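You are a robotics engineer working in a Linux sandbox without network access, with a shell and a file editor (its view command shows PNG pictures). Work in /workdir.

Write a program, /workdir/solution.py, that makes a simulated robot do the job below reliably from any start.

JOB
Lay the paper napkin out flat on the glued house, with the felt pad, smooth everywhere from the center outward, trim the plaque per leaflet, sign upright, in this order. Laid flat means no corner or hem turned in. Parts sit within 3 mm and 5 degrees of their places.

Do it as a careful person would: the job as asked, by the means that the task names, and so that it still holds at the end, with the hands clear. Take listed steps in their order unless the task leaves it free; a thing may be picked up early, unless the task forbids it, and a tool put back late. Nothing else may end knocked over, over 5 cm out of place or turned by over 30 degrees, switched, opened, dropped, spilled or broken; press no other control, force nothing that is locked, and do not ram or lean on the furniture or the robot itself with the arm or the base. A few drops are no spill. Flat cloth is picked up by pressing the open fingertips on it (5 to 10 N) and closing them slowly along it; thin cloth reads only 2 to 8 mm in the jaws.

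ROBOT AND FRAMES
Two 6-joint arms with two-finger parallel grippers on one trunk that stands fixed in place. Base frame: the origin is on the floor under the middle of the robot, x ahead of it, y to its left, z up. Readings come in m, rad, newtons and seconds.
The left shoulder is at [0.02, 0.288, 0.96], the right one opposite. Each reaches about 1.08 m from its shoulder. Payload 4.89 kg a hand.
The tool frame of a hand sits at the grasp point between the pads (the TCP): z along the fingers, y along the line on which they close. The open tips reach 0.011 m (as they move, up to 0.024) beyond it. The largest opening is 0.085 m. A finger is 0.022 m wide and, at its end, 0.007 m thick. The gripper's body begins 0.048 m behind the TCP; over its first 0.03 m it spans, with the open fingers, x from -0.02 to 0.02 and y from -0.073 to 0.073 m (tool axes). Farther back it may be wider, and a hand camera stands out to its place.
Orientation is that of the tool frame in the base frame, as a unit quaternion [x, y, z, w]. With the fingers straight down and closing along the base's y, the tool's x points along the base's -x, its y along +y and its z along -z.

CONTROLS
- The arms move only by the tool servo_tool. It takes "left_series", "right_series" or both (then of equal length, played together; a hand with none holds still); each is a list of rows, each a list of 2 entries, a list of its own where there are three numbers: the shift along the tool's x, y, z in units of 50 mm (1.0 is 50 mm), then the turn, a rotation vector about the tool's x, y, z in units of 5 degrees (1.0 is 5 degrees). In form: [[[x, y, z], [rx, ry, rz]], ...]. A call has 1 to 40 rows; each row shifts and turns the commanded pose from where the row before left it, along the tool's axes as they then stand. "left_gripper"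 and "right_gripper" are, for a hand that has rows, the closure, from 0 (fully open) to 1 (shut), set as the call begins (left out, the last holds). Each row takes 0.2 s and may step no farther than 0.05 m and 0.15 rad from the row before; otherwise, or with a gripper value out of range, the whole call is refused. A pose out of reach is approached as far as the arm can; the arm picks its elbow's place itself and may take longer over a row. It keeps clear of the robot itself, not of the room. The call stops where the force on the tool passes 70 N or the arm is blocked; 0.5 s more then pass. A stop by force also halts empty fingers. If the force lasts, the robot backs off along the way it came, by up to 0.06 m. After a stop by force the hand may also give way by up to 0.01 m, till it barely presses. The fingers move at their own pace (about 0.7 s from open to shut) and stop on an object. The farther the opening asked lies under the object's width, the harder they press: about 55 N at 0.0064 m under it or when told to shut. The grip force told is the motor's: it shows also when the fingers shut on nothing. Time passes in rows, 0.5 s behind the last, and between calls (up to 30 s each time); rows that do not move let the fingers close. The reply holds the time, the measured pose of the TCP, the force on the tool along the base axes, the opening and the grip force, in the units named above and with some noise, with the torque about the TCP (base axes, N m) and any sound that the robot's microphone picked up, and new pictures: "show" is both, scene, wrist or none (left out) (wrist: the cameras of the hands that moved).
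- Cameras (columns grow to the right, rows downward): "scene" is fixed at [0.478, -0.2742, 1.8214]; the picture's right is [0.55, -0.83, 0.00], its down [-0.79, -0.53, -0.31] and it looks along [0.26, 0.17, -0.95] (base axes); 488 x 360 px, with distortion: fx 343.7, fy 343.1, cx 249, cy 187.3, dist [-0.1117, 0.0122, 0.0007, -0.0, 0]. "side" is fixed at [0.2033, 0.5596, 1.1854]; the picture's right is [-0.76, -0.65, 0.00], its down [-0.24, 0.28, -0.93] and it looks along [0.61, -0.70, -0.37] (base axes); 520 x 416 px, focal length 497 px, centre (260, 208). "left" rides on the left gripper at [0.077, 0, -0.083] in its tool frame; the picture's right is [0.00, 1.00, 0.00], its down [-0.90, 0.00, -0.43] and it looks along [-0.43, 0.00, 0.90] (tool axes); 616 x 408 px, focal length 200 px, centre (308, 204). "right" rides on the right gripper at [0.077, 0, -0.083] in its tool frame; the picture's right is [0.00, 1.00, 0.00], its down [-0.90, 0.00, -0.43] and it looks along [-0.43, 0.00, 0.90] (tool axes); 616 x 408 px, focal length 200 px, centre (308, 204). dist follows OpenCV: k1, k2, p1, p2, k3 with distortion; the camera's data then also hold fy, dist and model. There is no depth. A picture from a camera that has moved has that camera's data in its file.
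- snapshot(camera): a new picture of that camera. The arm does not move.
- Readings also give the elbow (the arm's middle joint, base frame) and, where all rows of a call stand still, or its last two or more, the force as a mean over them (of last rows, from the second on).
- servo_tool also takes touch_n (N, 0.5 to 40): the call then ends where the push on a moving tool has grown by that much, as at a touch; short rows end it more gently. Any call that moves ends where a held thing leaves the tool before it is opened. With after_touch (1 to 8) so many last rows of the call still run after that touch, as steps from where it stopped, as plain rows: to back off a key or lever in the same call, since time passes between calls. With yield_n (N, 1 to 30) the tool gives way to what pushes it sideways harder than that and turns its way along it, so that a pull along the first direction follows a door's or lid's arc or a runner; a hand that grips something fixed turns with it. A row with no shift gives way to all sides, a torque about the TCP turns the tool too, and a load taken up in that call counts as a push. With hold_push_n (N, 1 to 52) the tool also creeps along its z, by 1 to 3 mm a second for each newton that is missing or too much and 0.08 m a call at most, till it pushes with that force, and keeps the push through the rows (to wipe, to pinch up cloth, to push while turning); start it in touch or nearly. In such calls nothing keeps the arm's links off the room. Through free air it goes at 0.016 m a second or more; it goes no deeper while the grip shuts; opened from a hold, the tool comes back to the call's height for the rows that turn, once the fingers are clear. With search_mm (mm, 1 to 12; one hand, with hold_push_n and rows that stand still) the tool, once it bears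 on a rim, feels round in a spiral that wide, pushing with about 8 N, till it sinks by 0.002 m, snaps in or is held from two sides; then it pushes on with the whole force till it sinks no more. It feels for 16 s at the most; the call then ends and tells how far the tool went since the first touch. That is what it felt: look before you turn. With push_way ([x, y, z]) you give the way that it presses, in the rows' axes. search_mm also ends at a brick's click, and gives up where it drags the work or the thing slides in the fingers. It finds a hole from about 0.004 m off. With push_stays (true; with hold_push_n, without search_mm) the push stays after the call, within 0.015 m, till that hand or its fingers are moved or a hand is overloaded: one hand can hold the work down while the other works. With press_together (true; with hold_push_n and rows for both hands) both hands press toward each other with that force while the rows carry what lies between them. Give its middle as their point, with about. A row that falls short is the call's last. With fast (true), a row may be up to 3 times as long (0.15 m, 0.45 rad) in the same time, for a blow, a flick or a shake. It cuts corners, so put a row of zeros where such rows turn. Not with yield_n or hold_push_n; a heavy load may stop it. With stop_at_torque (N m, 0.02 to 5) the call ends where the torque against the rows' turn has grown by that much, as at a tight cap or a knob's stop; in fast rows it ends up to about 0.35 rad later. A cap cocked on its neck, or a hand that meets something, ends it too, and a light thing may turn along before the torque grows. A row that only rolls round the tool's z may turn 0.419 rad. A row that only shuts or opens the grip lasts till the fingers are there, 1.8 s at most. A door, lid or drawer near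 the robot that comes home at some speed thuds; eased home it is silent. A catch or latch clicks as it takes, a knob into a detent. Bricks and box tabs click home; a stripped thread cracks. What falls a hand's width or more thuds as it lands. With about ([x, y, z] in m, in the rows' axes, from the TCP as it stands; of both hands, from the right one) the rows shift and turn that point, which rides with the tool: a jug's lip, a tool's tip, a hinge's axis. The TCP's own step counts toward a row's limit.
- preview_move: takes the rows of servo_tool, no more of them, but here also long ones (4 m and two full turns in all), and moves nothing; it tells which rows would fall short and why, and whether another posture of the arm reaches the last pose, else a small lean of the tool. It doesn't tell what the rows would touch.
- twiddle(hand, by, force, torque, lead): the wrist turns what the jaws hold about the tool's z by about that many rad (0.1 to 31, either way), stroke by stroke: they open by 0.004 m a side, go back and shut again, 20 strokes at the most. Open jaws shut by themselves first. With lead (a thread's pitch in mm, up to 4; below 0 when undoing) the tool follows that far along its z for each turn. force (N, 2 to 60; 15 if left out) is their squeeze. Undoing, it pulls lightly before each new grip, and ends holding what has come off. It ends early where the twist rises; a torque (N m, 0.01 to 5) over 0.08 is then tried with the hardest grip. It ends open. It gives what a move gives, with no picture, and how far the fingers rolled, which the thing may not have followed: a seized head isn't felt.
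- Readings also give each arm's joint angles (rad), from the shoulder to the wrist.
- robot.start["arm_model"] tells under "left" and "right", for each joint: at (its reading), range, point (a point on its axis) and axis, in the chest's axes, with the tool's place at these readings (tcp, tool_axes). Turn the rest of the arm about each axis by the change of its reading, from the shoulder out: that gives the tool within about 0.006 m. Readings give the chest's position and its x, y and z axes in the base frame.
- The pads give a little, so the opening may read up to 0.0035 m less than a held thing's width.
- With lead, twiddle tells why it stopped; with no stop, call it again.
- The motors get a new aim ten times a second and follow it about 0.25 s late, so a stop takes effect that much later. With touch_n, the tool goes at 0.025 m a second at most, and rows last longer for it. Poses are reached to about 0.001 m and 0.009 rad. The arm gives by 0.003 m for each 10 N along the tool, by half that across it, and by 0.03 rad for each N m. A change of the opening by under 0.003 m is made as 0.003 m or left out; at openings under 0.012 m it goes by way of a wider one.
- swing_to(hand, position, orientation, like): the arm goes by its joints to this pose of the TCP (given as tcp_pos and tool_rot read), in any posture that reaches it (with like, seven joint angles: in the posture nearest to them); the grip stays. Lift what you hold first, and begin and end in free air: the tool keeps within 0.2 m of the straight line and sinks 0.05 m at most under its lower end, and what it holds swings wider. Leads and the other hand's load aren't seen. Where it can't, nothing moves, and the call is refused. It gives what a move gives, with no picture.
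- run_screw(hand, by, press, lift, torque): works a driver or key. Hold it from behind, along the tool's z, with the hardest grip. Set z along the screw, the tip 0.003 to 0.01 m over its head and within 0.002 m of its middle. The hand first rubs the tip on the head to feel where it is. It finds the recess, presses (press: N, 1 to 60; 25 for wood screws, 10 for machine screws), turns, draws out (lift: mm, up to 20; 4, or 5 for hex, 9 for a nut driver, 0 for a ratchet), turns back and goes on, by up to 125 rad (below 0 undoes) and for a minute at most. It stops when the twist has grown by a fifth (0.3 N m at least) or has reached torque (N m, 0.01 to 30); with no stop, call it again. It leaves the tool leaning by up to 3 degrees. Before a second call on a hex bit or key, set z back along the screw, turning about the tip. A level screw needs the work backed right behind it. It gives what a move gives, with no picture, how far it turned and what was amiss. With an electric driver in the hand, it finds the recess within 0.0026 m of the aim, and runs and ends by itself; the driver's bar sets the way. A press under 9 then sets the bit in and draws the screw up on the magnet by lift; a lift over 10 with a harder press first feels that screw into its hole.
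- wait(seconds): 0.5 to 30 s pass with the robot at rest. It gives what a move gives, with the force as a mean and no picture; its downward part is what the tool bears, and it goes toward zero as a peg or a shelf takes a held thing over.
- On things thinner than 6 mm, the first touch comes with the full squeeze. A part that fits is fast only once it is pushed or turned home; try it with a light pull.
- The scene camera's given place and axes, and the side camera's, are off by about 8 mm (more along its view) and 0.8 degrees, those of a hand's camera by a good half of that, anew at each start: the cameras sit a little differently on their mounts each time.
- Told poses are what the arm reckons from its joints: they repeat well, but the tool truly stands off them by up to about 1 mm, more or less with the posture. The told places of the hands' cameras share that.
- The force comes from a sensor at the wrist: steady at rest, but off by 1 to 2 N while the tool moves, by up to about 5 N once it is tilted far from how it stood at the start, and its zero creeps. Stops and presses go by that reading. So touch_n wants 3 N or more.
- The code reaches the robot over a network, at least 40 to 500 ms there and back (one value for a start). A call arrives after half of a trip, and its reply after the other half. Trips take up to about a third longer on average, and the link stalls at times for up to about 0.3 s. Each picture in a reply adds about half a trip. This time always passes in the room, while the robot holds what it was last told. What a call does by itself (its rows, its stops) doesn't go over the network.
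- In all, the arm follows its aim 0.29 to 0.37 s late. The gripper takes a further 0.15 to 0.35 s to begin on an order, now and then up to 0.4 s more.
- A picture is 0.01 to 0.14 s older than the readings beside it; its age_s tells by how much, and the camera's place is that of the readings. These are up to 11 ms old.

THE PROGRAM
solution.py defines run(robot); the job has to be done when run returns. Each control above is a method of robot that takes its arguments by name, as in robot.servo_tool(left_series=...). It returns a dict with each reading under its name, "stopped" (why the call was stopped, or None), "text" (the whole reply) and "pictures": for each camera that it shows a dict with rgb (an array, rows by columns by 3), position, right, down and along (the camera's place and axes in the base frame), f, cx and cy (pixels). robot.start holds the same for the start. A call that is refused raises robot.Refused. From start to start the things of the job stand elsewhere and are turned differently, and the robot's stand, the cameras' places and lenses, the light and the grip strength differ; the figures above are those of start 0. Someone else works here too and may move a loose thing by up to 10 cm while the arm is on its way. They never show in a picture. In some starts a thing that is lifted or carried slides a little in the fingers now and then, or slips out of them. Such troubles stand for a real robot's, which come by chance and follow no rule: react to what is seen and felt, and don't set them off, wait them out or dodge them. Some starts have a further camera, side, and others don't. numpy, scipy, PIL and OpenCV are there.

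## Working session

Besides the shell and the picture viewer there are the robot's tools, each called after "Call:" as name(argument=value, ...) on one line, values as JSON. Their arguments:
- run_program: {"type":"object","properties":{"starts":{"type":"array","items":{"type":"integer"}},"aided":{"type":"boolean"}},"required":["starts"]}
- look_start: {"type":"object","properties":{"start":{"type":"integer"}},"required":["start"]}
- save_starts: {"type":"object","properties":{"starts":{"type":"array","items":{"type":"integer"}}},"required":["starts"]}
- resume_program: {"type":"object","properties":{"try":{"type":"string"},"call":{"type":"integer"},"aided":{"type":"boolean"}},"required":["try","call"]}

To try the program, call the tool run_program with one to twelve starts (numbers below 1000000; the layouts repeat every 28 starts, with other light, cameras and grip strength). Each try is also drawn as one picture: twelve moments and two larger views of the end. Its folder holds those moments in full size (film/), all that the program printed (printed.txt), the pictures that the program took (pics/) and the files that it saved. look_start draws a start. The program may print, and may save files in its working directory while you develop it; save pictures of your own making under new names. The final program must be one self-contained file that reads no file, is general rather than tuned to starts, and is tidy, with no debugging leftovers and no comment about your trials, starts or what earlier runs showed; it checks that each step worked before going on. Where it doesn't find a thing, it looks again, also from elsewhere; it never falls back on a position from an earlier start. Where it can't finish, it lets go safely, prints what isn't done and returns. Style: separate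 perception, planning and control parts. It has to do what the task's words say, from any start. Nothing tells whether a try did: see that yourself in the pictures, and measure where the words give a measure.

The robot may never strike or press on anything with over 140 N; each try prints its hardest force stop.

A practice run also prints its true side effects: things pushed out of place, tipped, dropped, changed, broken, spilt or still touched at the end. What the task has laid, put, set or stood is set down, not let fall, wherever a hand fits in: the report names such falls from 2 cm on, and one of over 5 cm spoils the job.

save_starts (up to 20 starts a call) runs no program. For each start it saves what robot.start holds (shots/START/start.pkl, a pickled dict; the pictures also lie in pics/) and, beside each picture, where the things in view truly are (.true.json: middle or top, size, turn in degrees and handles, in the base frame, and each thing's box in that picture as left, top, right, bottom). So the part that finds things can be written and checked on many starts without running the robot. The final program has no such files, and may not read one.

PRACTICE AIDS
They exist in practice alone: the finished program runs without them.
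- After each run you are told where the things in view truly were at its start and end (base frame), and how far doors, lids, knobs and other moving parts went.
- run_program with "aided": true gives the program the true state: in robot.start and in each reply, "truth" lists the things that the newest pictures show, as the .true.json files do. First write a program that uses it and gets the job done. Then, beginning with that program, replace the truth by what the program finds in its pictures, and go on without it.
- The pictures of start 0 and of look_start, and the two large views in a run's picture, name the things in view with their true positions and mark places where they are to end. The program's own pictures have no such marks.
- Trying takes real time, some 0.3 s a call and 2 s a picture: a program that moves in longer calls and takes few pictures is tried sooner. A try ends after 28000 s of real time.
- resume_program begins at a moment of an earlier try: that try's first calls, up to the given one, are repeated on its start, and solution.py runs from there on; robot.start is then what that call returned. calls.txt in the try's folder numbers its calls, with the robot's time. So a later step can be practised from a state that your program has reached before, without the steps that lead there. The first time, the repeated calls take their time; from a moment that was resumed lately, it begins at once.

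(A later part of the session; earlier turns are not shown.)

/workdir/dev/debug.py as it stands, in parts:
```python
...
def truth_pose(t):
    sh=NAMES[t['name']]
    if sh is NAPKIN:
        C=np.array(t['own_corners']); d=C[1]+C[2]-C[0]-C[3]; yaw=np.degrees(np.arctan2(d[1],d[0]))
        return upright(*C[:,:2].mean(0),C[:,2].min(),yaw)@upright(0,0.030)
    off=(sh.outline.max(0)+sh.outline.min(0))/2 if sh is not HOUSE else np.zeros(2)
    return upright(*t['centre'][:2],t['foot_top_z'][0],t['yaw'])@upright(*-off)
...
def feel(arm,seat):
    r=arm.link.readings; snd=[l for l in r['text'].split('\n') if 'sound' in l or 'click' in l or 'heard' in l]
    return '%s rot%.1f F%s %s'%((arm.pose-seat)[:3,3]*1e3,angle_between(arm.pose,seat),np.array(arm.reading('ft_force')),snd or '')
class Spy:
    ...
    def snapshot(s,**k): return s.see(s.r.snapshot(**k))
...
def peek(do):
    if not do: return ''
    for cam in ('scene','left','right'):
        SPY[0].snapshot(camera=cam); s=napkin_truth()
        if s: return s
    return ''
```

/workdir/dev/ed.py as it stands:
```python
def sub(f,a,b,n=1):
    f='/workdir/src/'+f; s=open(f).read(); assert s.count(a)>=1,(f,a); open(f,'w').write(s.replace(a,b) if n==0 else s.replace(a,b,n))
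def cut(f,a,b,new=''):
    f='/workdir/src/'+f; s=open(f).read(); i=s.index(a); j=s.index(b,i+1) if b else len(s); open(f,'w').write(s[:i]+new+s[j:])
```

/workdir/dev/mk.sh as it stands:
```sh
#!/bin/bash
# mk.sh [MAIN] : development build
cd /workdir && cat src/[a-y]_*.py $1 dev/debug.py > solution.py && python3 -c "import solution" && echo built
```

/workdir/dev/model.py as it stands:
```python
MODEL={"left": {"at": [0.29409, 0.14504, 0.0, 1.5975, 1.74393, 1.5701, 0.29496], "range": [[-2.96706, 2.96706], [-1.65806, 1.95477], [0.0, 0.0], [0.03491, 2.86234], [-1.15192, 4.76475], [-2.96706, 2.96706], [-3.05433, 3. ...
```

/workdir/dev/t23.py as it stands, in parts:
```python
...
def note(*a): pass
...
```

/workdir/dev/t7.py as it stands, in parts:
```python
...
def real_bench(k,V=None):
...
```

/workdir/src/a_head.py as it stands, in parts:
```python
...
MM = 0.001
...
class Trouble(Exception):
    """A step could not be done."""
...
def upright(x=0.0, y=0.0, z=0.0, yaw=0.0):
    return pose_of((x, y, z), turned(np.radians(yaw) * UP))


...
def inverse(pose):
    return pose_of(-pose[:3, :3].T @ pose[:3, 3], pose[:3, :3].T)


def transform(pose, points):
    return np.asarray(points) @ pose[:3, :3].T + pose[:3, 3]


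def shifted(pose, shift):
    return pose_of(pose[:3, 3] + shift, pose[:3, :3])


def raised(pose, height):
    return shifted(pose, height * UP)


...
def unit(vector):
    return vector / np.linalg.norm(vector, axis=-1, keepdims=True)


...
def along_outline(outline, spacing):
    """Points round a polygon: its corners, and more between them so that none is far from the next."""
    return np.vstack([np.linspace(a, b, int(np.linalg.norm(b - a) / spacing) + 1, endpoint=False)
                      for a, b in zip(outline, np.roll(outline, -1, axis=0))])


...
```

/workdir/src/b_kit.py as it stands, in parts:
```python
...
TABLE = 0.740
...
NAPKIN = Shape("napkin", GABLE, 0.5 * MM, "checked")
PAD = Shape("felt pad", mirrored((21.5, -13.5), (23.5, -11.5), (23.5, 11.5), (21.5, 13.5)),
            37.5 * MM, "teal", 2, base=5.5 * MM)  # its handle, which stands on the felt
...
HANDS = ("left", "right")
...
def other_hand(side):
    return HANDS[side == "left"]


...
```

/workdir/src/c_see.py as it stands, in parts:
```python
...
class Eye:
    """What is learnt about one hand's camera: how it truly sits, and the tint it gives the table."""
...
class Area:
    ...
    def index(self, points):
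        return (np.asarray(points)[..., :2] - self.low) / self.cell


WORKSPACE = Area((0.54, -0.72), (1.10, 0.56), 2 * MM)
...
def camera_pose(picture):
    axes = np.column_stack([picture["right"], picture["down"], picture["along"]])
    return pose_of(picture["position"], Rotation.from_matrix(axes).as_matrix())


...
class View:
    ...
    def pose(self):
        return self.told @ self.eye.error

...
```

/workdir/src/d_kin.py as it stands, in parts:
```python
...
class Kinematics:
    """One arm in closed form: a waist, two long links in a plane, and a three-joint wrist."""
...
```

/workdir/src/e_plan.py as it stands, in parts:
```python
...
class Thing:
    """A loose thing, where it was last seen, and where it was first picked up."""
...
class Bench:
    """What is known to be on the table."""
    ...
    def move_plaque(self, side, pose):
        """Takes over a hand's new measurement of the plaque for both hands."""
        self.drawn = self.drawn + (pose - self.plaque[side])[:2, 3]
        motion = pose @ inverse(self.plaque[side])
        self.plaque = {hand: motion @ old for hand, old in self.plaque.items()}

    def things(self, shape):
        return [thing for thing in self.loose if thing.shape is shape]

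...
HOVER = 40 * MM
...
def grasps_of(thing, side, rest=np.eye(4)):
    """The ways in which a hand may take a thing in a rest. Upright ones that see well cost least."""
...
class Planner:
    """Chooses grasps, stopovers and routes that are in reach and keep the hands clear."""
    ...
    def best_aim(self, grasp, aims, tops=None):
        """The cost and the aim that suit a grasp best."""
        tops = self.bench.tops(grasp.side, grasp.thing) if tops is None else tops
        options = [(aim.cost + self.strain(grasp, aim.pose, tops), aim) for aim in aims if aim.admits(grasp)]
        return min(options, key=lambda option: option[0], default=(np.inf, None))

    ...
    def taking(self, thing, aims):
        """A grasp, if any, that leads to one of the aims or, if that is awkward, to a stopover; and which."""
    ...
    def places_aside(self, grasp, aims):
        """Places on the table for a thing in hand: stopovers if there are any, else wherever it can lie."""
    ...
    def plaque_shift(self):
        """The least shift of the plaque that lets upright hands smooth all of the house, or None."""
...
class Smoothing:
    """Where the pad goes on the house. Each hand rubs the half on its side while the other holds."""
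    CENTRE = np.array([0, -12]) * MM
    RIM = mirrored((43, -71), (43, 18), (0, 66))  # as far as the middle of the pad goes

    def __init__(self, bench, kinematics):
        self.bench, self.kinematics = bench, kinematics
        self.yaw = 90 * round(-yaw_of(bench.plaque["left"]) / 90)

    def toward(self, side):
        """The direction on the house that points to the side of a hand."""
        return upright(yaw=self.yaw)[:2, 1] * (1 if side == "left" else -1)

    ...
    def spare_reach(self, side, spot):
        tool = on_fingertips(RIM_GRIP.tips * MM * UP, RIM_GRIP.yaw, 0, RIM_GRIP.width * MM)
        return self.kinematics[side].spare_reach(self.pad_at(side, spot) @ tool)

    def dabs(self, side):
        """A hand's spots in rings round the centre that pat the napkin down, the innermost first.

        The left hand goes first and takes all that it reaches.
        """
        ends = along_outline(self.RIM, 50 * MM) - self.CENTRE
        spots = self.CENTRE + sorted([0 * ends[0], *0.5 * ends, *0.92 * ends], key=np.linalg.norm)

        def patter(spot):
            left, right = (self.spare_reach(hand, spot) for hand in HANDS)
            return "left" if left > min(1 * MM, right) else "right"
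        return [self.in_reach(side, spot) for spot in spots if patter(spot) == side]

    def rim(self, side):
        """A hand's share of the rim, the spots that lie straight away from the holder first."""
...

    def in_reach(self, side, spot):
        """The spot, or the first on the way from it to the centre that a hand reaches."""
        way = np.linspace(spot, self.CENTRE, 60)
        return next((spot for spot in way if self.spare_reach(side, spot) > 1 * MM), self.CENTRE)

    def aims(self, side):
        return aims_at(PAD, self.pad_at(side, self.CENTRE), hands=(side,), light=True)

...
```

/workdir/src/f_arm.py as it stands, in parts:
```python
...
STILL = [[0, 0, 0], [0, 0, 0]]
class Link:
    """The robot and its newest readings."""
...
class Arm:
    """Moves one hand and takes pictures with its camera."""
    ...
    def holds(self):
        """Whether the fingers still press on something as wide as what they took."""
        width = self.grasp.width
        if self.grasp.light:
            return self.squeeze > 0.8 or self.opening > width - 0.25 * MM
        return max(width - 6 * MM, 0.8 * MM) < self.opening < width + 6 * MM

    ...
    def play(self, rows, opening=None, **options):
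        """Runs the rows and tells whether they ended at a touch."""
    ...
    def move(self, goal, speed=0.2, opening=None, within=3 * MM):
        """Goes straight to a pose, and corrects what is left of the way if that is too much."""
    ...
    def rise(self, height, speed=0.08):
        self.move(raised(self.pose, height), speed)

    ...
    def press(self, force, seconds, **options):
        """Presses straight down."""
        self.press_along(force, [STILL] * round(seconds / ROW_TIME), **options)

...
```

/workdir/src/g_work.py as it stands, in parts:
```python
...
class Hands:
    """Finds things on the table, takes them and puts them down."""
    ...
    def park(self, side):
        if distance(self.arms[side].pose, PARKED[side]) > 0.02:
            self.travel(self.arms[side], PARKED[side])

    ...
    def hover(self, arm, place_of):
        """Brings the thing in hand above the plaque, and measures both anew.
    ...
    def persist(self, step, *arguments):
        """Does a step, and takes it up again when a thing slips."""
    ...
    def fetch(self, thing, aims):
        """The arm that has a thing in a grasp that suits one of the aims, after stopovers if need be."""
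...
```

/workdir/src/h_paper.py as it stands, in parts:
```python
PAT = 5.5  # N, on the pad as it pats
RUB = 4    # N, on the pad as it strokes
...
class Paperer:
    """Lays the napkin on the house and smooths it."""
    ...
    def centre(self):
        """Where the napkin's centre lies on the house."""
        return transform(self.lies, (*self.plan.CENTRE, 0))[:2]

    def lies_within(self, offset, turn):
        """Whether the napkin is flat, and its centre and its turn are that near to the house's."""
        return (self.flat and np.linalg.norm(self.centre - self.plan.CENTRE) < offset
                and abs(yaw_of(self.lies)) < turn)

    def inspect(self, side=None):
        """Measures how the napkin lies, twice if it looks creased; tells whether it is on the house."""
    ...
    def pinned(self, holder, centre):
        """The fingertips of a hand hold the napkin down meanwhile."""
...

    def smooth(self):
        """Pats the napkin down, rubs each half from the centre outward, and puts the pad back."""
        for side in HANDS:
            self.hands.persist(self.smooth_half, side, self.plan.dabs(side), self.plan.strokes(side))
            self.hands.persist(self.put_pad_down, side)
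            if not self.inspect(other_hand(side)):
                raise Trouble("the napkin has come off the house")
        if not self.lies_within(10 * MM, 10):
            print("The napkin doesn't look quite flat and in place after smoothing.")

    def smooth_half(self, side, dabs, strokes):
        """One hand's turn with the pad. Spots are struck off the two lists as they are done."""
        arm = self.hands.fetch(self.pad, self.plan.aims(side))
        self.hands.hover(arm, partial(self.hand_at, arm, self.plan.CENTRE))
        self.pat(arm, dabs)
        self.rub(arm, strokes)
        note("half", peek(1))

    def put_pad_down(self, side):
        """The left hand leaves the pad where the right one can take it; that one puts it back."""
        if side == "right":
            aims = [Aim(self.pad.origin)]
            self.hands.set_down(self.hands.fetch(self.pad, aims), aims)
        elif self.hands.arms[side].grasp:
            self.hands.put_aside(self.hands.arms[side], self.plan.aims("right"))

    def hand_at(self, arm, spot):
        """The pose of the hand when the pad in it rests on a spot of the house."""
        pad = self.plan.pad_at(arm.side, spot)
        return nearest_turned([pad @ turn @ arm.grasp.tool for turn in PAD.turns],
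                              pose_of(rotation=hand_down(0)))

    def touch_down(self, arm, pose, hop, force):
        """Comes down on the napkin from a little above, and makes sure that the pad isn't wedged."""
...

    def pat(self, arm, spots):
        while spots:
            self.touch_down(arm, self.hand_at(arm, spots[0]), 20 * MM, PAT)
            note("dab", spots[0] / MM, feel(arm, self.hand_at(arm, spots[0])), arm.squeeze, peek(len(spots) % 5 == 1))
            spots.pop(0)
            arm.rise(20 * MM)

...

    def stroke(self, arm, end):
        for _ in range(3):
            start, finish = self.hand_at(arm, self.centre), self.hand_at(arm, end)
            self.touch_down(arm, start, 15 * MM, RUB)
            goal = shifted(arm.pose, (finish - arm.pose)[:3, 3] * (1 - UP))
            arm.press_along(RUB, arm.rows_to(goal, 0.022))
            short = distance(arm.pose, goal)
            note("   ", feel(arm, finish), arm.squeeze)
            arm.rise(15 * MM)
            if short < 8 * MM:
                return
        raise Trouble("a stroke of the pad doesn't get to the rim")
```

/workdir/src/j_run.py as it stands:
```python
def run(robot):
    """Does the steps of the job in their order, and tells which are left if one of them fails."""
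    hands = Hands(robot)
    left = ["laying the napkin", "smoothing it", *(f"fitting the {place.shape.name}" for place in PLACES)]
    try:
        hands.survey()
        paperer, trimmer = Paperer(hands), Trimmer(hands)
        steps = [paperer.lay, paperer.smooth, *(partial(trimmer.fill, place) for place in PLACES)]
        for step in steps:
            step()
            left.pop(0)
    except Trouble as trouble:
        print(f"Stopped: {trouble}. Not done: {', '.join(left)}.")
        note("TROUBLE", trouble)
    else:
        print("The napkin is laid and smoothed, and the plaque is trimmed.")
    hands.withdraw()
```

```bash
cd /workdir; cat src/b_kit.py | sed -n 60,192p; grep -n "class View" -A75 src/c_see.py
```

```text
        """Its poses on a floor: upright, toppled onto each long side with its length along x, overturned."""
        rests = [np.eye(4)]
        hull = cv2.approxPolyDP(cv2.convexHull(np.float32(self.outline / MM)), 1, True)[:, 0] * MM
        for a, b in zip(hull, np.roll(hull, -1, axis=0)):
            if np.linalg.norm(b - a) > 40 * MM and self.height > 10 * MM:
                along = np.append(unit(b - a), 0)
                axes = np.array([along, -UP, np.cross(UP, along)])
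                low, high = np.percentile(self.corners @ axes.T, (0, 100), axis=0)
                rests.append(pose_of(-low - (high - low) / 2 * (1 - UP), axes))
        return [*rests, self.overturned]

    @cached_property
    def top(self):
        """Points all over its top."""
        steps = np.arange(-self.radius, self.radius, max(4 * MM, self.radius / 25))
        grid = np.stack(np.meshgrid(steps, steps), axis=-1).reshape(-1, 2)
        inner = grid[outline_distance(self.outline, grid) < 0]
        return at_height(np.vstack([inner, along_outline(self.outline, 3 * MM)]), self.height)

    @cached_property
    def sides(self):
        """Points round its sides, at heights where fingers meet them."""
        rim = along_outline(self.outline, 1.5 * MM)
        return np.vstack([at_height(rim, z) for z in (max(self.base, 4 * MM), self.height)])

    def upper_side(self, pose):
        """Points all over what shows of it from above when it has a pose."""
        levels = [1] if tilt_of(pose) < 10 else np.linspace(0, 1, 8)
        return transform(pose, np.vstack([self.top * (1, 1, level) for level in levels]))


GABLE = mirrored((54, -84), (54, 24), (0, 84))
BOARD = Shape("board", rectangle(268.5, 278.5), BOARD_TOP, "board")
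HOUSE = Shape("house", GABLE, HOUSE_TOP, "white", base=BOARD_TOP)
NAPKIN = Shape("napkin", GABLE, 0.5 * MM, "checked")
PAD = Shape("felt pad", mirrored((21.5, -13.5), (23.5, -11.5), (23.5, 11.5), (21.5, 13.5)),
            37.5 * MM, "teal", 2, base=5.5 * MM)  # its handle, which stands on the felt
CHIMNEY = Shape("chimney", polygon((11, -38.5), (11, 38.5), (-11, 38.5), (-11, -14.5)),
                30 * MM, "red")
SLAT = Shape("roof slat", mirrored((42, -7), (57.5, 7)), 32 * MM, "dark")
TREE = Shape("tree", mirrored((8, -41), (8, -23), (25, -23), (11.5, 0), (19, 0), (8, 19), (13, 19),
                              (0, 41)), 26 * MM, "green")
STAR = Shape("star", rosette((26, 13), 10), 20 * MM, "gold", 5)
DISC = Shape("snowflake disc", rosette((21,), 36), 20 * MM, "blue", 6)
SIGN = Shape("sign", rectangle(100, 26), 20 * MM, "cream")
HOLES = {CHIMNEY: polygon((0, -4.5), (0, 22)), SLAT: polygon((-26, 0), (26, 0)),
         TREE: polygon((0, -11), (0, 12)), STAR: polygon((0, 0)), DISC: polygon((0, 0)),
         SIGN: polygon((-25, 0), (25, 0))}  # for the pegs
LETTERS = (polygon((-33, -8), (-33, 8), (-21, -8), (-21, 8)),
           polygon((-7.5, 8.5), (-13, 6), (-14.5, 0), (-13, -6), (-7.5, -8.5), (-2, -6), (-0.5, 0),
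                   (-2, 6), (-7.5, 8.5)),
           polygon((17, 8), (7.5, 8), (7.5, 0), (14, 0), (7.5, 0), (7.5, -8), (17, -8)),
           polygon((26, 8), (26, -8), (36, -8)))


@dataclass(frozen=True, eq=False)
class Place:
    """Where a trimming belongs on the plaque, whose y points to the roof's ridge."""
    shape: Shape
    pose: np.ndarray


PLACES = [Place(shape, upright(x * MM, y * MM, BOARD_TOP, yaw)) for shape, x, y, yaw in (
    (CHIMNEY, 47.1, 93, 0), (SLAT, 34.8, 62.5, -48), (SLAT, -34.8, 62.5, 48), (TREE, 102, -51, 0),
    (TREE, -102, -51, 0), (DISC, 104, 98, 0), (STAR, -95, 98, 0), (SIGN, 0, -120, 0))]  # in order
LOOSE = (NAPKIN, PAD, CHIMNEY, STAR, DISC, SLAT, SLAT, TREE, TREE, SIGN)  # the plainest first


@dataclass(frozen=True)
class Grip:
    """A way to take a thing, in its own axes and in millimetres."""
    x: float
    y: float
    yaw: float    # of the direction square to the line on which the fingers close
    width: float
    tips: float   # how high above its bottom the fingers end
    cost: float = 0.0


PINCH = Grip(0, 70, 90, 1.6, 0)
RIM_GRIP = Grip(0, 0, 0, 28, 5.1)  # the fingertips bear on the rim of the pad's felt
# Grips between two points cost much, for a part may turn in them and be squeezed out.
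GRIPS = {PAD: [Grip(x, 0, 0, 28, 12, abs(x) / 10) for x in (0, -13, 13)],
         CHIMNEY: [Grip(0, 10.5, 90, 22, 8), Grip(0, 10.5, 90, 22, 22, 3), Grip(0, 27, 90, 22, 8, 3),
                   Grip(0, -4, 90, 22, 8, 3)],
         SLAT: [Grip(x, 0, 0, 14, 22.5, abs(x) / 30) for x in (0, -32, 35)],
         TREE: [*(Grip(0, -37 - back, 90, 16, 4, back / 10) for back in (0, 2, 4)), Grip(0, 4, 90, 38, 4, 3),
                Grip(12.5, 9, 21.3, 68.7, 4, 4), Grip(-12.5, 9, -21.3, 68.7, 4, 4)],
         STAR: [Grip(0, 3.6, 0, 44.8, 4), Grip(0, 4, 90, 49.5, 4, 1.5)],
         DISC: [Grip(0, 0, yaw, 42, 4) for yaw in (0, 20, 40)],
         SIGN: [Grip(x, 0, 0, 26, 4, abs(x) / 15) for x in (0, -20, 20)]}

HANDS = ("left", "right")
FULL_OPENING = 85 * MM
CAMERA = np.array([77, 0, -83]) * MM


def other_hand(side):
    return HANDS[side == "left"]


def tip_reach(opening):
    """How far the fingertips stand beyond the TCP."""
    return np.interp(opening / MM, [0, 17, 25, 34, 42.5, 51, 59, 68, 77, 85],
                     [23.9, 24.3, 24.1, 23.4, 21.9, 20.6, 19.1, 16.8, 13.8, 10.9]) * MM


def hand_boxes(opening):
    """The hand as boxes in the tool frame, each by its low and high corner; finger pads first."""
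    inner, tip = opening / 2 / MM, tip_reach(opening) / MM
    finger = [((-11, inner, tip - 38), (11, inner + 8, tip)),
              ((-11, inner, tip - 38), (11, inner + 13, tip - 10)),
              ((-14, inner, tip - 46), (14, inner + 18, tip - 34)),
              ((-14, inner, tip - 66), (14, inner + 31, tip - 45)),
              ((-20, 10 + max(inner - 25, 0), -95), (20, max(inner + 31, 66), tip - 60))]
    boxes = []
    for (x0, y0, z0), (x1, y1, z1) in finger:
        boxes += [((x0, y0, z0), (x1, y1, z1)), ((x0, -y1, z0), (x1, -y0, z1))]
    boxes += [((-20, -30, -80), (20, 30, -58)), ((-36, -48, -200), (36, 48, -70)),
              ((-59, -25, -130), (-30, 25, -72)), ((38, -22, -125), (100, 22, -75))]
    return np.array(boxes, float) * MM


def box_corners(box):
    return np.array(list(itertools.product(*box.T)))


def box_points(box, spacing):
    """Points all over the faces of a box."""
    steps = [np.linspace(low, high, int((high - low) / spacing) + 2) for low, high in box.T]
    points = np.array(list(itertools.product(*steps)))
    return points[((points == box[0]) | (points == box[1])).any(1)]

87:class View:
88-    """One picture of a hand's camera."""
89-
90-    def __init__(self, picture, eye, opening):
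91-        self.eye, self.opening = eye, opening
92-        self.rgb = picture["rgb"].astype(np.float32)
93-        self.told = camera_pose(picture)
94-        self.focal, self.centre = picture["f"], np.array([picture["cx"], picture["cy"]])
95-        logs = np.log(cv2.GaussianBlur(self.rgb, (0, 0), 0.7) + 8)
96-        self.tint = np.dstack([logs[..., 0] - logs[..., 1], logs[..., 1] - logs[..., 2], logs[..., 1]])
97-        self._likeness = {}
98-
99-    @property
100-    def pose(self):
101-        return self.told @ self.eye.error
102-
103-    @property
104-    def tool(self):
105-        return self.told @ inverse(self.eye.mount)
106-
107-    def project(self, points):
108-        seen = transform(inverse(self.pose), points)
109-        return seen[..., :2] / np.maximum(seen[..., 2:], 1e-3) * self.focal + self.centre
110-
111-    def clear(self, margin=3, blockers=()):
112-        """Where the picture isn't hidden by the hand or by any (shape, pose) of the blockers."""
113-        hand = np.zeros(self.rgb.shape[:2], np.uint8)
114-        hand[[0, -1]] = hand[:, [0, -1]] = 1
115-        for shape, pose in blockers:
116-            hand |= silhouette(shape, pose, self)
117-        for box in hand_boxes(self.opening)[:-2]:
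118-            corners = box_corners(box)
119-            corners[:, 2] = np.maximum(corners[:, 2], -0.1)
120-            pixels = self.project(transform(self.tool, corners)).astype(np.float32)
121-            fill(hand, cv2.convexHull(pixels)[:, 0] - 0.5)
122-        return 1 - cv2.dilate(hand, np.ones((2 * margin + 1,) * 2, np.uint8))
123-
124-    def likeness(self, colour):
125-        if colour not in self._likeness:
126-            warm, yellow = np.moveaxis(self.tint[..., :2] - self.eye.wood, 2, 0)
127-            wood = (abs(warm) < 0.1) & (abs(yellow) < 0.15)
128-            light = self.tint[..., 2] - np.percentile(self.tint[wood, 2] if wood.any() else 5.0, 80)
129-            self._likeness[colour] = likeness_of(colour, warm, yellow, light)
130-        return self._likeness[colour]
131-
132-    def pixels_of(self, area, plane):
133-        """Where the cells of an area in the xy plane of a pose lie in the picture."""
134-        points = area.points
135-        return self.project(transform(plane, np.dstack([points, np.zeros(points.shape[:2])])))
136-
137-
138-def table_tint(views):
139-    """The commonest tint in the workspace, which is that of the table's wood."""
140-    area = replace(WORKSPACE, cell=5 * MM)
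141-    tints = []
142-    for view in views:
143-        pixels = view.pixels_of(area, upright(z=TABLE))
144-        tints.append(sample(view.tint, pixels)[sample(view.clear(12), pixels) > 0][:, :2])
145-    tints = np.vstack(tints)
146-    tints = tints[tints.sum(1) > np.percentile(tints.sum(1), 40)]
147-    middle = np.median(tints, axis=0)
148-    return np.median(tints[np.linalg.norm(tints - middle, axis=1) < 0.1], axis=0)
149-
150-
151-def draw_prism(image, pixels):
152-    """Fills the picture of a prism, given by its bottom corners and then its top corners."""
153-    bottom, top = np.split(pixels, 2)
154-    for face in (bottom, top, *np.stack([bottom, top, np.roll(top, 1, 0), np.roll(bottom, 1, 0)], 1)):
155-        fill(image, face)
156-
157-
158-def silhouette(shape, pose, view):
159-    mask = np.zeros(view.rgb.shape[:2], np.uint8)
160-    draw_prism(mask, view.project(transform(pose, shape.corners)) - 0.5)
161-    return mask
162-
```

```bash
cd /workdir; cat > dev/x_7.py <<'E'
def setup(robot):
    link=Link(robot); H=Hands.__new__(Hands); H.arms={}
    for side in HANDS:
        a=Arm.__new__(Arm); a.link,a.side,a.grasp=link,side,None
        a.kinematics=Kinematics(MODEL[side],np.array([0,0,.9601])); H.arms[side]=a
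        a.eye=Eye(inverse(a.pose)@camera_pose(robot.snapshot(camera=side)['pictures'][side]))
    print(peek(1)); P=truth_pose(TRUTH['plaque'])
    H.bench=Bench({h:P for h in HANDS},[Thing(NAPKIN,P),Thing(PAD,upright(.7,.5,TABLE))],WORKSPACE,np.array([[2.,2,.8]]),np.array([[.7,0]]))
    H.planner=Planner(H.bench,{s:a.kinematics for s,a in H.arms.items()})
    return H,Paperer(H)
def run(robot):
    H,pp=setup(robot); arm,holder=H.arms['left'],H.arms['right']; c=arm.pose
    def look(tag):
        for cam in ('side','left'): cv2.imwrite('%s_%s.png'%(tag,cam),robot.snapshot(camera=cam)['pictures'][cam]['rgb'][...,::-1])
        print(tag,peek(1),feel(arm,c),'%.4f %.1f'%(arm.opening,arm.squeeze))
    print(transform(inverse(H.bench.plaque['left']),arm.pose[:3,3])*1e3)
    look('a'); arm.play([STILL]*15); look('b')
    arm.move(raised(c,-.017),.05); arm.press(PAT,1.4); look('c')
    arm.rise(.02); look('d')
    arm.move(raised(c,-.017),.05); arm.press(PAT,1.4); look('e')
    with pp.pinned(holder,pp.plan.CENTRE+np.array([8*MM,0])*pp.plan.toward('right')):
        look('f'); arm.rise(.02); look('g'); arm.rise(.02); look('h')
        arm.move(raised(c,-.017),.05); arm.press(PAT,1.4)
    arm.rise(.02); look('i')
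E
cat dev/model.py dev/x_7.py > /tmp/m.py; dev/mk.sh /tmp/m.py
```

```text
built
```

Call:
resume_program(try="090_start207", call=92, aided=true)

```text
start 207: the program ran to its end; ended at 204 s after 50 calls; force stops 0; side effects: none; picture: runs/095_start207/film.png
truly, at the start (base frame, m): paper napkin middle [0.732, 0.172, 0.741], its own corners [[0.664, 0.226, 0.74], [0.664, 0.118, 0.74], [0.772, 0.118, 0.74], [0.773, 0.226, 0.741]], 100% lying open; glued house top [0.781, -0.044, 0.778], turned -89.0 degrees; felt pad middle [0.904, 0.295, 0.759], turned -116.0 degrees; plaque middle [0.793, -0.044, 0.759], turned -89.0 degrees; roof slat middle [0.642, -0.283, 0.756], turned -102.0 degrees; roof slat middle [0.899, -0.447, 0.756], turned 148.0 degrees; chimney middle [0.679, -0.514, 0.755], turned -179.0 degrees; flat tree middle [0.772, -0.264, 0.753], turned -176.0 degrees; flat tree middle [0.88, -0.253, 0.753], turned -179.0 degrees; star middle [0.645, -0.425, 0.75], turned -101.0 degrees; snowflake disc middle [0.664, 0.284, 0.75], turned -62.0 degrees; noel sign middle [0.71, -0.354, 0.75], turned 95.0 degrees; gold tree middle [0.677, 0.357, 0.772], turned 180.0 degrees; tiny house middle [0.677, 0.425, 0.773], turned -84.0 degrees
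truly, at the end (base frame, m): paper napkin middle [0.774, -0.054, 0.785], its own corners [[0.695, -0.027, 0.787], [0.734, -0.118, 0.778], [0.812, -0.093, 0.784], [0.798, 0.0, 0.805]], 87% lying open; glued house top [0.781, -0.044, 0.778], turned -89.0 degrees; felt pad middle [0.775, -0.066, 0.815], turned 180.0 degrees; plaque middle [0.793, -0.044, 0.759], turned -89.0 degrees; roof slat middle [0.642, -0.283, 0.756], turned -102.0 degrees; roof slat middle [0.899, -0.447, 0.756], turned 148.0 degrees; chimney middle [0.679, -0.514, 0.755], turned -179.0 degrees; flat tree middle [0.772, -0.264, 0.753], turned -176.0 degrees; flat tree middle [0.88, -0.253, 0.753], turned -179.0 degrees; star middle [0.645, -0.425, 0.75], turned -101.0 degrees; snowflake disc middle [0.664, 0.284, 0.75], turned -62.0 degrees; noel sign middle [0.71, -0.354, 0.75], turned 95.0 degrees; leaflet middle [1.131, -0.133, 0.873], turned -94.0 degrees; gold tree middle [0.677, 0.357, 0.772], turned 180.0 degrees
nap d[ 4.4 -0.7] rot3 L[  0 -14 -10   0] z[ 0 -3 30  3] top50 open0.89
[ 21.4 -19.2  84.5]
a nap d[ 4.4 -0.7] rot3 L[  0 -14 -10   0] z[ 0 -3 30  3] top50 open0.89 [0. 0. 0.] rot0.0 F[ 0.   0.3 -0.2]  0.0280 2.0
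b nap d[ 4.4 -0.7] rot3 L[  0 -14 -10   0] z[ 0 -3 30  3] top50 open0.89 [ 0.  -0.1  0.1] rot0.0 F[ 0.   0.3 -0.1]  0.0280 1.7
c nap d[ 5.4 -4.3] rot5 L[  0 -21 -10   0] z[ 9 -2 11 20] top38 open0.94 [  0.3  -0.1 -17.8] rot0.0 F[-1.4  0.8  5.4]  0.0280 1.8
d nap d[ 6.6 -2.8] rot11 L[ -7 -24 -12  -1] z[ 0 -5 31 26] top64 open0.85 [-0.1 -0.2  2.2] rot0.0 F[-0.4  0.7 -0.2]  0.0280 2.2
e nap d[ 7.8 -5.4] rot14 L[-10 -29 -13   0] z[11 -1 10 30] top31 open0.86 [  0.4  -0.1 -17.4] rot0.0 F[-0.6  0.1  5. ]  0.0280 1.9
f nap d[ 8.1 -5. ] rot16 L[-11 -24 -15  -1] z[11  2  4 34] top34 open0.84 [  0.8   0.2 -17.3] rot0.0 F[0.2 0.5 1.5]  0.0280 2.0
g nap d[ 6.9 -4.4] rot16 L[-10 -24 -11   0] z[ 9  2  3 29] top31 open0.87 [0.8 0.  2.3] rot0.0 F[-0.5 -0.1  0.3]  0.0280 2.0
h nap d[ 6.9 -4.4] rot16 L[-10 -24 -11   0] z[ 9  2  3 29] top31 open0.87 [ 0.5  0.  22.9] rot0.0 F[ 0.1  0.3 -0.2]  0.0280 1.7
i nap d[ 7.1 -4.5] rot15 L[ -9 -26 -12   0] z[ 9  0  6 27] top32 open0.87 [ 0.8  0.4 -0.4] rot0.0 F[ 0.1 -0.1  0.2]  0.0280 1.8
```

```bash
cd /workdir; python3 - <<'E'
import cv2,numpy as np
R='runs/095_start207/'
rows=[]
for tags in ('acd','egi'):
    rows.append(np.hstack([cv2.resize(cv2.imread(R+t+'_side.png')[150:300,200:440],(560,350),interpolation=cv2.INTER_CUBIC) for t in tags]))
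    rows.append(np.hstack([cv2.resize(cv2.imread(R+t+'_left.png')[60:335,88:528],(560,350)) for t in tags]))
cv2.imwrite('v/a.png',np.vstack(rows))
E
```

```text
(no output)
```

View /workdir/v/a.png

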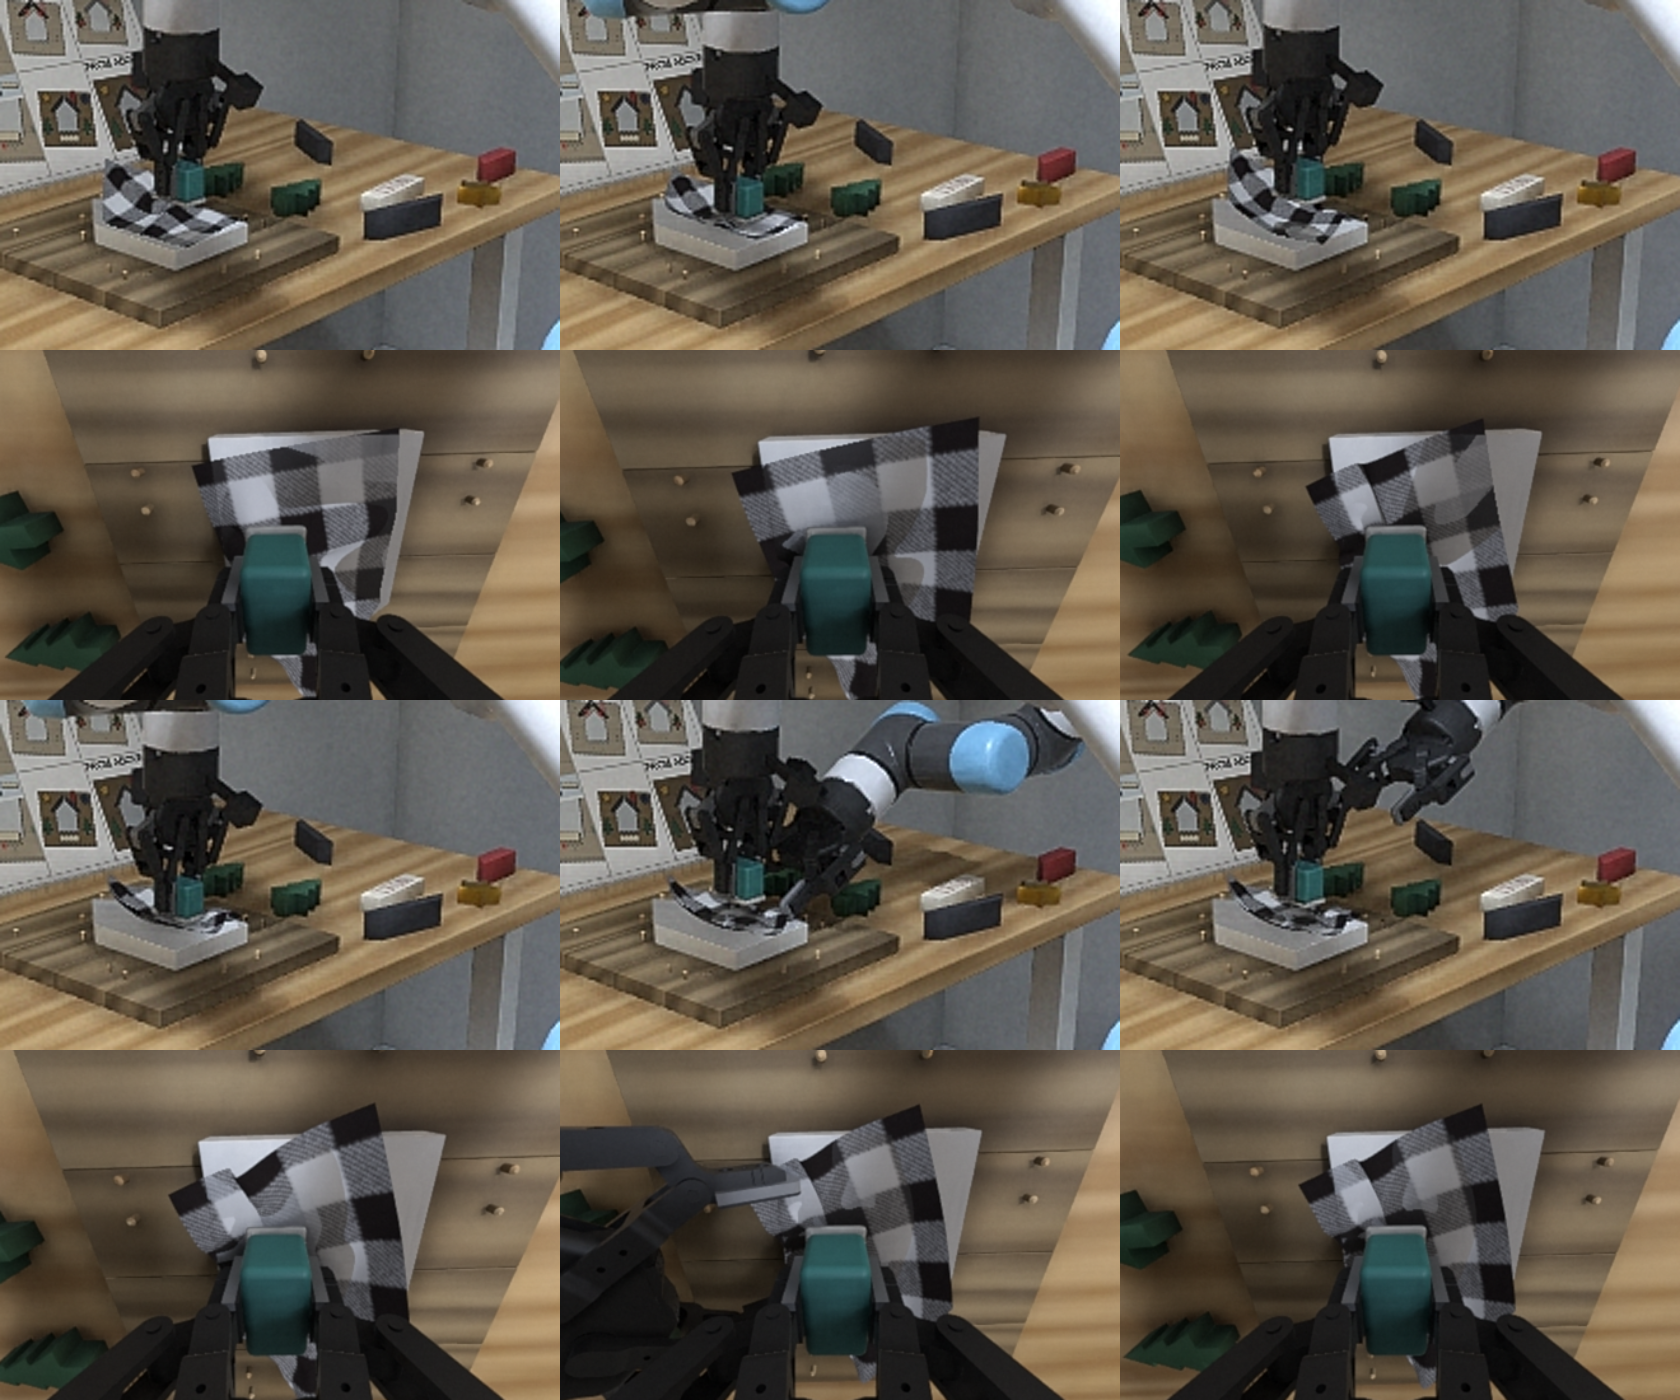

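```bash
cd /workdir; python3 - <<'E'
s=open('dev/x_7.py').read()
s=s[:s.index("    look('a')")]+'''    look('a')
    with pp.pinned(holder,pp.plan.CENTRE):
        look('c'); arm.rise(.02); look('d'); arm.rise(.02); look('e')
        P=H.bench.plaque['left']
        for k,s in enumerate(([0,-12],[-10,20],[-10,-40],[-35,-12],[-35,-60],[-35,15],[-8,55],[-8,-62],[10,-12])):
            s=np.array(s)*MM*(np.sign(-pp.plan.toward('left')[0]),1); p=c.copy(); p[:2,3]=transform(P,(*s,0))[:2]
            arm.move(raised(p,.02),.1); arm.move(raised(p,.003),.05); arm.press(PAT,1.4)
            if k<8: arm.rise(.02); look('g' if k==7 else 'x')
    arm.rise(.02); look('i')
'''
open('dev/x_7.py','w').write(s)
E
cat dev/model.py dev/x_7.py > /tmp/m.py; dev/mk.sh /tmp/m.py
```

```text
built
```

Call:
resume_program(try="090_start207", call=91, aided=true)

```text
start 207: the program ran to its end; ended at 244 s after 90 calls; force stops 0; side effects: none; picture: runs/096_start207/film.png
truly, at the start (base frame, m): paper napkin middle [0.732, 0.172, 0.741], its own corners [[0.664, 0.226, 0.74], [0.664, 0.118, 0.74], [0.772, 0.118, 0.74], [0.773, 0.226, 0.741]], 100% lying open; glued house top [0.781, -0.044, 0.778], turned -89.0 degrees; felt pad middle [0.904, 0.295, 0.759], turned -116.0 degrees; plaque middle [0.793, -0.044, 0.759], turned -89.0 degrees; roof slat middle [0.642, -0.283, 0.756], turned -102.0 degrees; roof slat middle [0.899, -0.447, 0.756], turned 148.0 degrees; chimney middle [0.679, -0.514, 0.755], turned -179.0 degrees; flat tree middle [0.772, -0.264, 0.753], turned -176.0 degrees; flat tree middle [0.88, -0.253, 0.753], turned -179.0 degrees; star middle [0.645, -0.425, 0.75], turned -101.0 degrees; snowflake disc middle [0.664, 0.284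, 0.75], turned -62.0 degrees; noel sign middle [0.71, -0.354, 0.75], turned 95.0 degrees; gold tree middle [0.677, 0.357, 0.772], turned 180.0 degrees; tiny house middle [0.677, 0.425, 0.773], turned -84.0 degrees
truly, at the end (base frame, m): paper napkin middle [0.776, -0.044, 0.779], its own corners [[0.707, 0.007, 0.779], [0.712, -0.101, 0.778], [0.815, -0.091, 0.783], [0.815, 0.007, 0.787]], 100% lying open; glued house top [0.781, -0.044, 0.778], turned -89.0 degrees; felt pad middle [0.781, -0.055, 0.815], turned 180.0 degrees; plaque middle [0.793, -0.044, 0.759], turned -89.0 degrees; roof slat middle [0.642, -0.283, 0.756], turned -102.0 degrees; roof slat middle [0.899, -0.447, 0.756], turned 148.0 degrees; chimney middle [0.679, -0.514, 0.755], turned -179.0 degrees; flat tree middle [0.772, -0.264, 0.753], turned -176.0 degrees; flat tree middle [0.88, -0.253, 0.753], turned -179.0 degrees; star middle [0.645, -0.425, 0.75], turned -101.0 degrees; snowflake disc middle [0.664, 0.284, 0.75], turned -62.0 degrees; noel sign middle [0.71, -0.354, 0.75], turned 95.0 degrees; leaflet middle [1.131, -0.133, 0.873], turned -94.0 degrees; gold tree middle [0.677, 0.357, 0.772], turned 180.0 degrees
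nap d[-1.1 -3. ] rot-0 L[ 0 -6 -9  0] z[ 1  0 13 14] top25 open1.0
[ 21.5 -19.   66.9]
a nap d[-1.1 -3. ] rot-0 L[ 0 -6 -9  0] z[ 1  0 13 14] top25 open1.0 [0. 0. 0.] rot0.0 F[-0.1  0.8  4.8]  0.0280 1.8
c nap d[-0.7 -2. ] rot1 L[-1 -2 -9  0] z[ 3  0  5 19] top29 open1.0 [0.2 0.1 0.3] rot0.0 F[-0.5  0.6  1.6]  0.0280 1.9
d nap d[-0.7 -1.2] rot0 L[  0  -3 -10   0] z[ 0  0  5 14] top25 open1.0 [-0.1  0.  19.8] rot0.0 F[-0.2  0.2  0.4]  0.0280 1.8
e nap d[-0.7 -1.2] rot0 L[ 0 -4 -8  0] z[ 0  0  6 13] top28 open1.0 [ 0.1 -0.5 40. ] rot0.2 F[ -1.3   2.9 -11.1]  0.0280 1.0
x nap d[-0.8 -1. ] rot0 L[ 0 -3 -9  0] z[0 0 7 9] top14 open1.0 [ 6.8 21.3 17.8] rot0.4 F[-0.4  0.4  0.4]  0.0280 2.1
x nap d[-0.7 -0.7] rot0 L[ -1  -4 -11   0] z[ 3  0  8 13] top13 open1.0 [38.5 31.7 18.3] rot0.2 F[0.  0.4 0.6]  0.0280 1.6
x nap d[-0.5 -0.8] rot0 L[  0  -4 -11   0] z[ 4  0  8 13] top13 open1.0 [-21.7  30.9  17.5] rot0.6 F[-0.1  0.4  0.1]  0.0280 1.4
x nap d[-0.6 -1. ] rot1 L[  0  -4 -11  -1] z[ 3  1  8 11] top13 open1.0 [ 5.3 56.  18.2] rot0.3 F[-0.1 -0.1 -0.5]  0.0280 1.3
x nap d[-0.8 -0.8] rot1 L[  0  -3 -11  -1] z[ 1  2  8 11] top13 open1.0 [-42.6  55.6  17.4] rot0.1 F[-0.1  0.8  0.4]  0.0280 2.6
x nap d[-0.9 -0.5] rot1 L[  0  -3 -10   0] z[1 2 8 8] top13 open1.0 [33.1 56.5 17.4] rot0.1 F[-0.2  0.6  0. ]  0.0280 1.8
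x nap d[-0.5 -0.8] rot0 L[  0  -4 -11   0] z[2 2 8 9] top12 open1.0 [73.3 31.1 17.8] rot0.5 F[ 0.1 -0.3  0.3]  0.0280 2.1
g nap d[-0.5 -0.8] rot0 L[  0  -4 -11   0] z[2 2 8 9] top12 open1.0 [-44.2  29.4  17.4] rot0.0 F[0.  0.2 0.8]  0.0280 2.2
i nap d[-0.2 -0.8] rot0 L[  0  -4 -10   0] z[1 0 5 9] top11 open1.0 [ 6.8 11.3 17.6] rot0.0 F[-0.2  0.3  0.4]  0.0280 1.9
```

```bash
cd /workdir; cat > /tmp/e3.py <<'E'
exec(open('/workdir/dev/ed.py').read())
cut('h_paper.py','    def smooth(self):','    def put_pad_down','''    def smooth(self):
        """Pats and rubs each half of the napkin from the centre outward, and puts the pad back."""
        for side in HANDS:
            dabs, strokes = self.plan.dabs(side, self.centre), self.plan.strokes(side)
            self.hands.persist(self.smooth_half, side, dabs, strokes)
            self.hands.persist(self.put_pad_down, side)
            if not self.inspect(other_hand(side)):
                raise Trouble("the napkin has come off the house")

    def smooth_half(self, side, dabs, strokes):
        """One hand's turn with the pad. Spots are struck off the two lists as they are done.

        The napkin may slide, and cling to whatever presses on it. So the other hand holds it meanwhile,
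        and the pad in turn keeps it down as that hand leaves.
        """
        arm = self.hands.fetch(self.pad, self.plan.aims(side))
        holder, outward = self.hands.arms[other_hand(side)], self.plan.toward(side)
        self.hands.hover(arm, partial(self.hand_at, arm, self.plan.CENTRE))
        aside = raised(self.hand_at(arm, self.centre + 70 * MM * outward), HOVER)
        arm.move(aside, 0.1)
        with self.pinned(holder, self.centre):
            for spots, work in ((dabs, self.pat), (strokes, self.stroke)):
                while spots:
                    work(arm, spots[0])
                    note(work.__name__, spots[0] / MM, peek(len(spots) % 3 == 1))
                    spots.pop(0)
            self.touch_down(arm, self.hand_at(arm, self.centre + 10 * MM * outward), 15 * MM, RUB)
        arm.rise(20 * MM)
        arm.move(aside, 0.1)
        self.hands.park(holder.side)
        note("half", peek(1))

''')
cut('h_paper.py','    def pat(self','    def stroke(','''    def pat(self, arm, spot):
        self.touch_down(arm, self.hand_at(arm, spot), 20 * MM, PAT)
        note("   ", feel(arm, self.hand_at(arm, spot)), arm.squeeze)
        arm.rise(20 * MM)

''')
cut('e_plan.py','    def dabs(self','    def in_reach','''    def rim(self, side, spacing=30 * MM):
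        """A hand's share of the rim, the spots that lie straight away from the holder first."""
        outward, ends = self.toward(side), []
        for end in along_outline(self.RIM, spacing):
            aside = (end - self.CENTRE) @ outward
            nearer = self.spare_reach(side, end) > self.spare_reach(other_hand(side), end)
            if aside > 10 * MM or (aside >= -10 * MM and nearer):
                ends.append(end + max(6 * MM - aside, 0) * outward)
        return sorted(ends, key=lambda end: -unit(end - self.CENTRE) @ outward)

    def dabs(self, side, centre):
        """A hand's spots in rings round the napkin's centre that pat it down, the innermost first."""
        ends = self.rim(side, 50 * MM) - centre
        spots = centre + sorted([0 * centre, *0.5 * ends, *0.92 * ends], key=np.linalg.norm)
        return [self.in_reach(side, spot) for spot in spots]

    def strokes(self, side):
        """The ends of a hand's strokes from the centre."""
        return [self.in_reach(side, end) for end in self.rim(side)]

''')
sub('e_plan.py','Each hand rubs the half on its side while the other holds.','Each hand smooths the half on its side while the other holds.')
sub('j_run.py','''        print("The napkin is laid and smoothed, and the plaque is trimmed.")
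''','''        print("The napkin is laid and smoothed, and the plaque is trimmed." if paperer.lies_within(10 * MM, 10)
              else "The plaque is trimmed. Not done: the napkin doesn't look quite flat and in its place.")
''')
E
python3 /tmp/e3.py; cat dev/x_4.py; cat dev/nap.py | cut -c1-200; grep -n "def real_bench" -A14 dev/t23.py | cut -c1-220
cat > dev/t46.py <<'E'
exec(open("dev/t23.py").read().rsplit("if __name__",1)[0])
for k in range(28):
    B,T=real_bench(k); pl=Planner(B,K)
    for _ in range(3):
        s=pl.plaque_shift()
        if s is None: break
        B.move_plaque('left',shifted(B.plaque['left'],s))
    sm=Smoothing(B,K); pad=B.things(PAD)[0]
    for n in B.things(NAPKIN): B.loose.remove(n)
    g,d=pl.taking(pad,sm.aims('left'))
    lg=[x for x in grasps_of(pad,'left') if x.light][0]; A=pl.places_aside(lg,sm.aims('right')); c,a=pl.best_aim(lg,A)
    o=pad.pose; pad.pose=a.pose; g2,d2=pl.taking(pad,sm.aims('right'))
    print(k,g.side,d,'aside',a.pose[:2,3].round(2),'%.1f'%c,g2 and g2.side,d2,[len(sm.dabs(h,sm.CENTRE)) for h in HANDS],[len(sm.strokes(h)) for h in HANDS])
    if k in(0,2,9): print([np.round(np.array(sm.dabs(h,sm.CENTRE))*1e3).astype(int).tolist() for h in HANDS])
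E
python3 dev/t46.py
```

```text
def run(robot):
    H=Hands(robot); H.survey()
    try:
        P=Paperer(H); P.lay(); note('DONE')
    except Trouble as e: note('TROUBLE',e); print(e)
    H.withdraw()
import sys,re,glob
for d in sorted(glob.glob('/workdir/runs/'+sys.argv[1])):
    out=[]; last=None
    for l in open(d+'/notes.txt'):
        w=l.split(); tag=w[2] if len(w)>2 else ''
        m=re.search(r'nap d\[\s*(\S+)\s+(\S+?)\s*\] rot(\S+) L\[([^]]*)\] z\[([^]]*)\] top(\S+) open(\S+)',l)
        if tag in('nudge','fingers','SLIP','STOP','TROUBLE','pinch'): out.append({'nudge':'N','fingers':'H','pinch':'P'}.get(tag,tag))
        if m:
            s=(round(float(m[1])),round(float(m[2])),int(m[3]),sum(map(int,m[4].split())),int(m[6]),round(float(m[7])*100))
            if last is None or max(abs(a-b)/k for a,b,k in zip(s,last,(2,2,2,5,8,2)))>=1 or tag=='half':
                out.append('%s(%d,%d,%d|L%d t%d%s)'%(tag[0] if tag!='half' else 'E',*s[:5],'' if s[5]==100 else ' %d%%'%s[5])); last=s
    print(d.split('/')[-1][4:],' '.join(out))
0 left True aside [0.69 0.15] 0.0 right True [9, 13] [7, 8]
[[[0, -12], [-22, -19], [-22, 3], [-11, 15], [-22, -42], [-40, -25], [-40, 16], [-20, 38], [-40, -66]], [[0, -12], [22, -19], [22, 3], [11, 15], [3, -42], [22, -42], [3, 27], [40, -25], [40, 16], [20, 38], [6, -66], [40, -66], [6, 60]]]
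1 left True aside [0.67 0.21] 0.0 right True [11, 11] [7, 8]
2 left True aside [0.7  0.23] 0.0 right True [11, 11] [9, 6]
[[[0, -12], [22, 3], [-22, 3], [11, 15], [-11, 15], [0, 27], [40, 16], [-40, 16], [20, 38], [-20, 38], [0, 60]], [[0, -12], [22, -19], [-22, -19], [0, -42], [22, -42], [-22, -42], [40, -25], [-40, -25], [0, -66], [40, -66], [-40, -66]]]
3 left True aside [0.68 0.21] 0.0 right True [13, 9] [8, 7]
4 left True aside [0.67 0.2 ] 0.0 right True [9, 13] [7, 8]
5 left True aside [0.68 0.21] 0.0 right True [13, 9] [8, 7]
6 left True aside [ 0.68 -0.16] 0.0 right True [13, 9] [8, 7]
7 left True aside [0.75 0.11] 0.0 right True [11, 11] [7, 8]
8 left True aside [0.67 0.19] 0.0 right True [9, 13] [7, 8]
9 left True aside [0.67 0.19] 0.0 right True [11, 11] [8, 7]
[[[0, -12], [22, -19], [-22, -19], [0, -42], [22, -42], [-22, -42], [40, -25], [-40, -25], [0, -66], [40, -66], [-40, -66]], [[0, -12], [-22, 3], [22, 3], [11, 15], [-11, 15], [0, 27], [-40, 16], [40, 16], [20, 38], [-20, 38], [0, 60]]]
10 left True aside [0.68 0.21] 0.1 right True [13, 9] [8, 7]
11 left True aside [0.69 0.15] 0.0 right True [9, 13] [7, 8]
12 left True aside [0.67 0.19] 0.1 right True [13, 9] [8, 7]
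13 left True aside [0.68 0.19] 0.1 right True [13, 9] [8, 7]
14 left True aside [0.75 0.17] 0.0 right True [9, 13] [7, 8]
15 left True aside [0.73 0.18] 0.0 right True [9, 13] [7, 8]
16 left True aside [0.67 0.21] 0.0 right True [13, 9] [8, 7]
17 left True aside [0.68 0.17] 0.0 right True [9, 13] [7, 8]
18 left True aside [0.68 0.19] 0.0 right True [11, 11] [7, 8]
19 left True aside [0.67 0.2 ] 0.0 right True [13, 9] [8, 7]
20 left True aside [0.67 0.2 ] 0.0 right True [13, 9] [8, 7]
21 left True aside [0.67 0.21] 0.0 right True [13, 9] [8, 7]
22 left True aside [0.67 0.19] 0.0 right True [13, 9] [8, 7]
23 left True aside [0.68 0.18] 0.0 right True [11, 11] [8, 7]
24 left True aside [0.69 0.16] 0.0 right True [9, 13] [7, 8]
25 left True aside [0.68 0.18] 0.0 right True [9, 13] [7, 8]
26 left True aside [0.67 0.18] 0.0 right True [9, 13] [7, 8]
27 left True aside [ 0.67 -0.17] 0.0 right True [11, 11] [7, 8]
```

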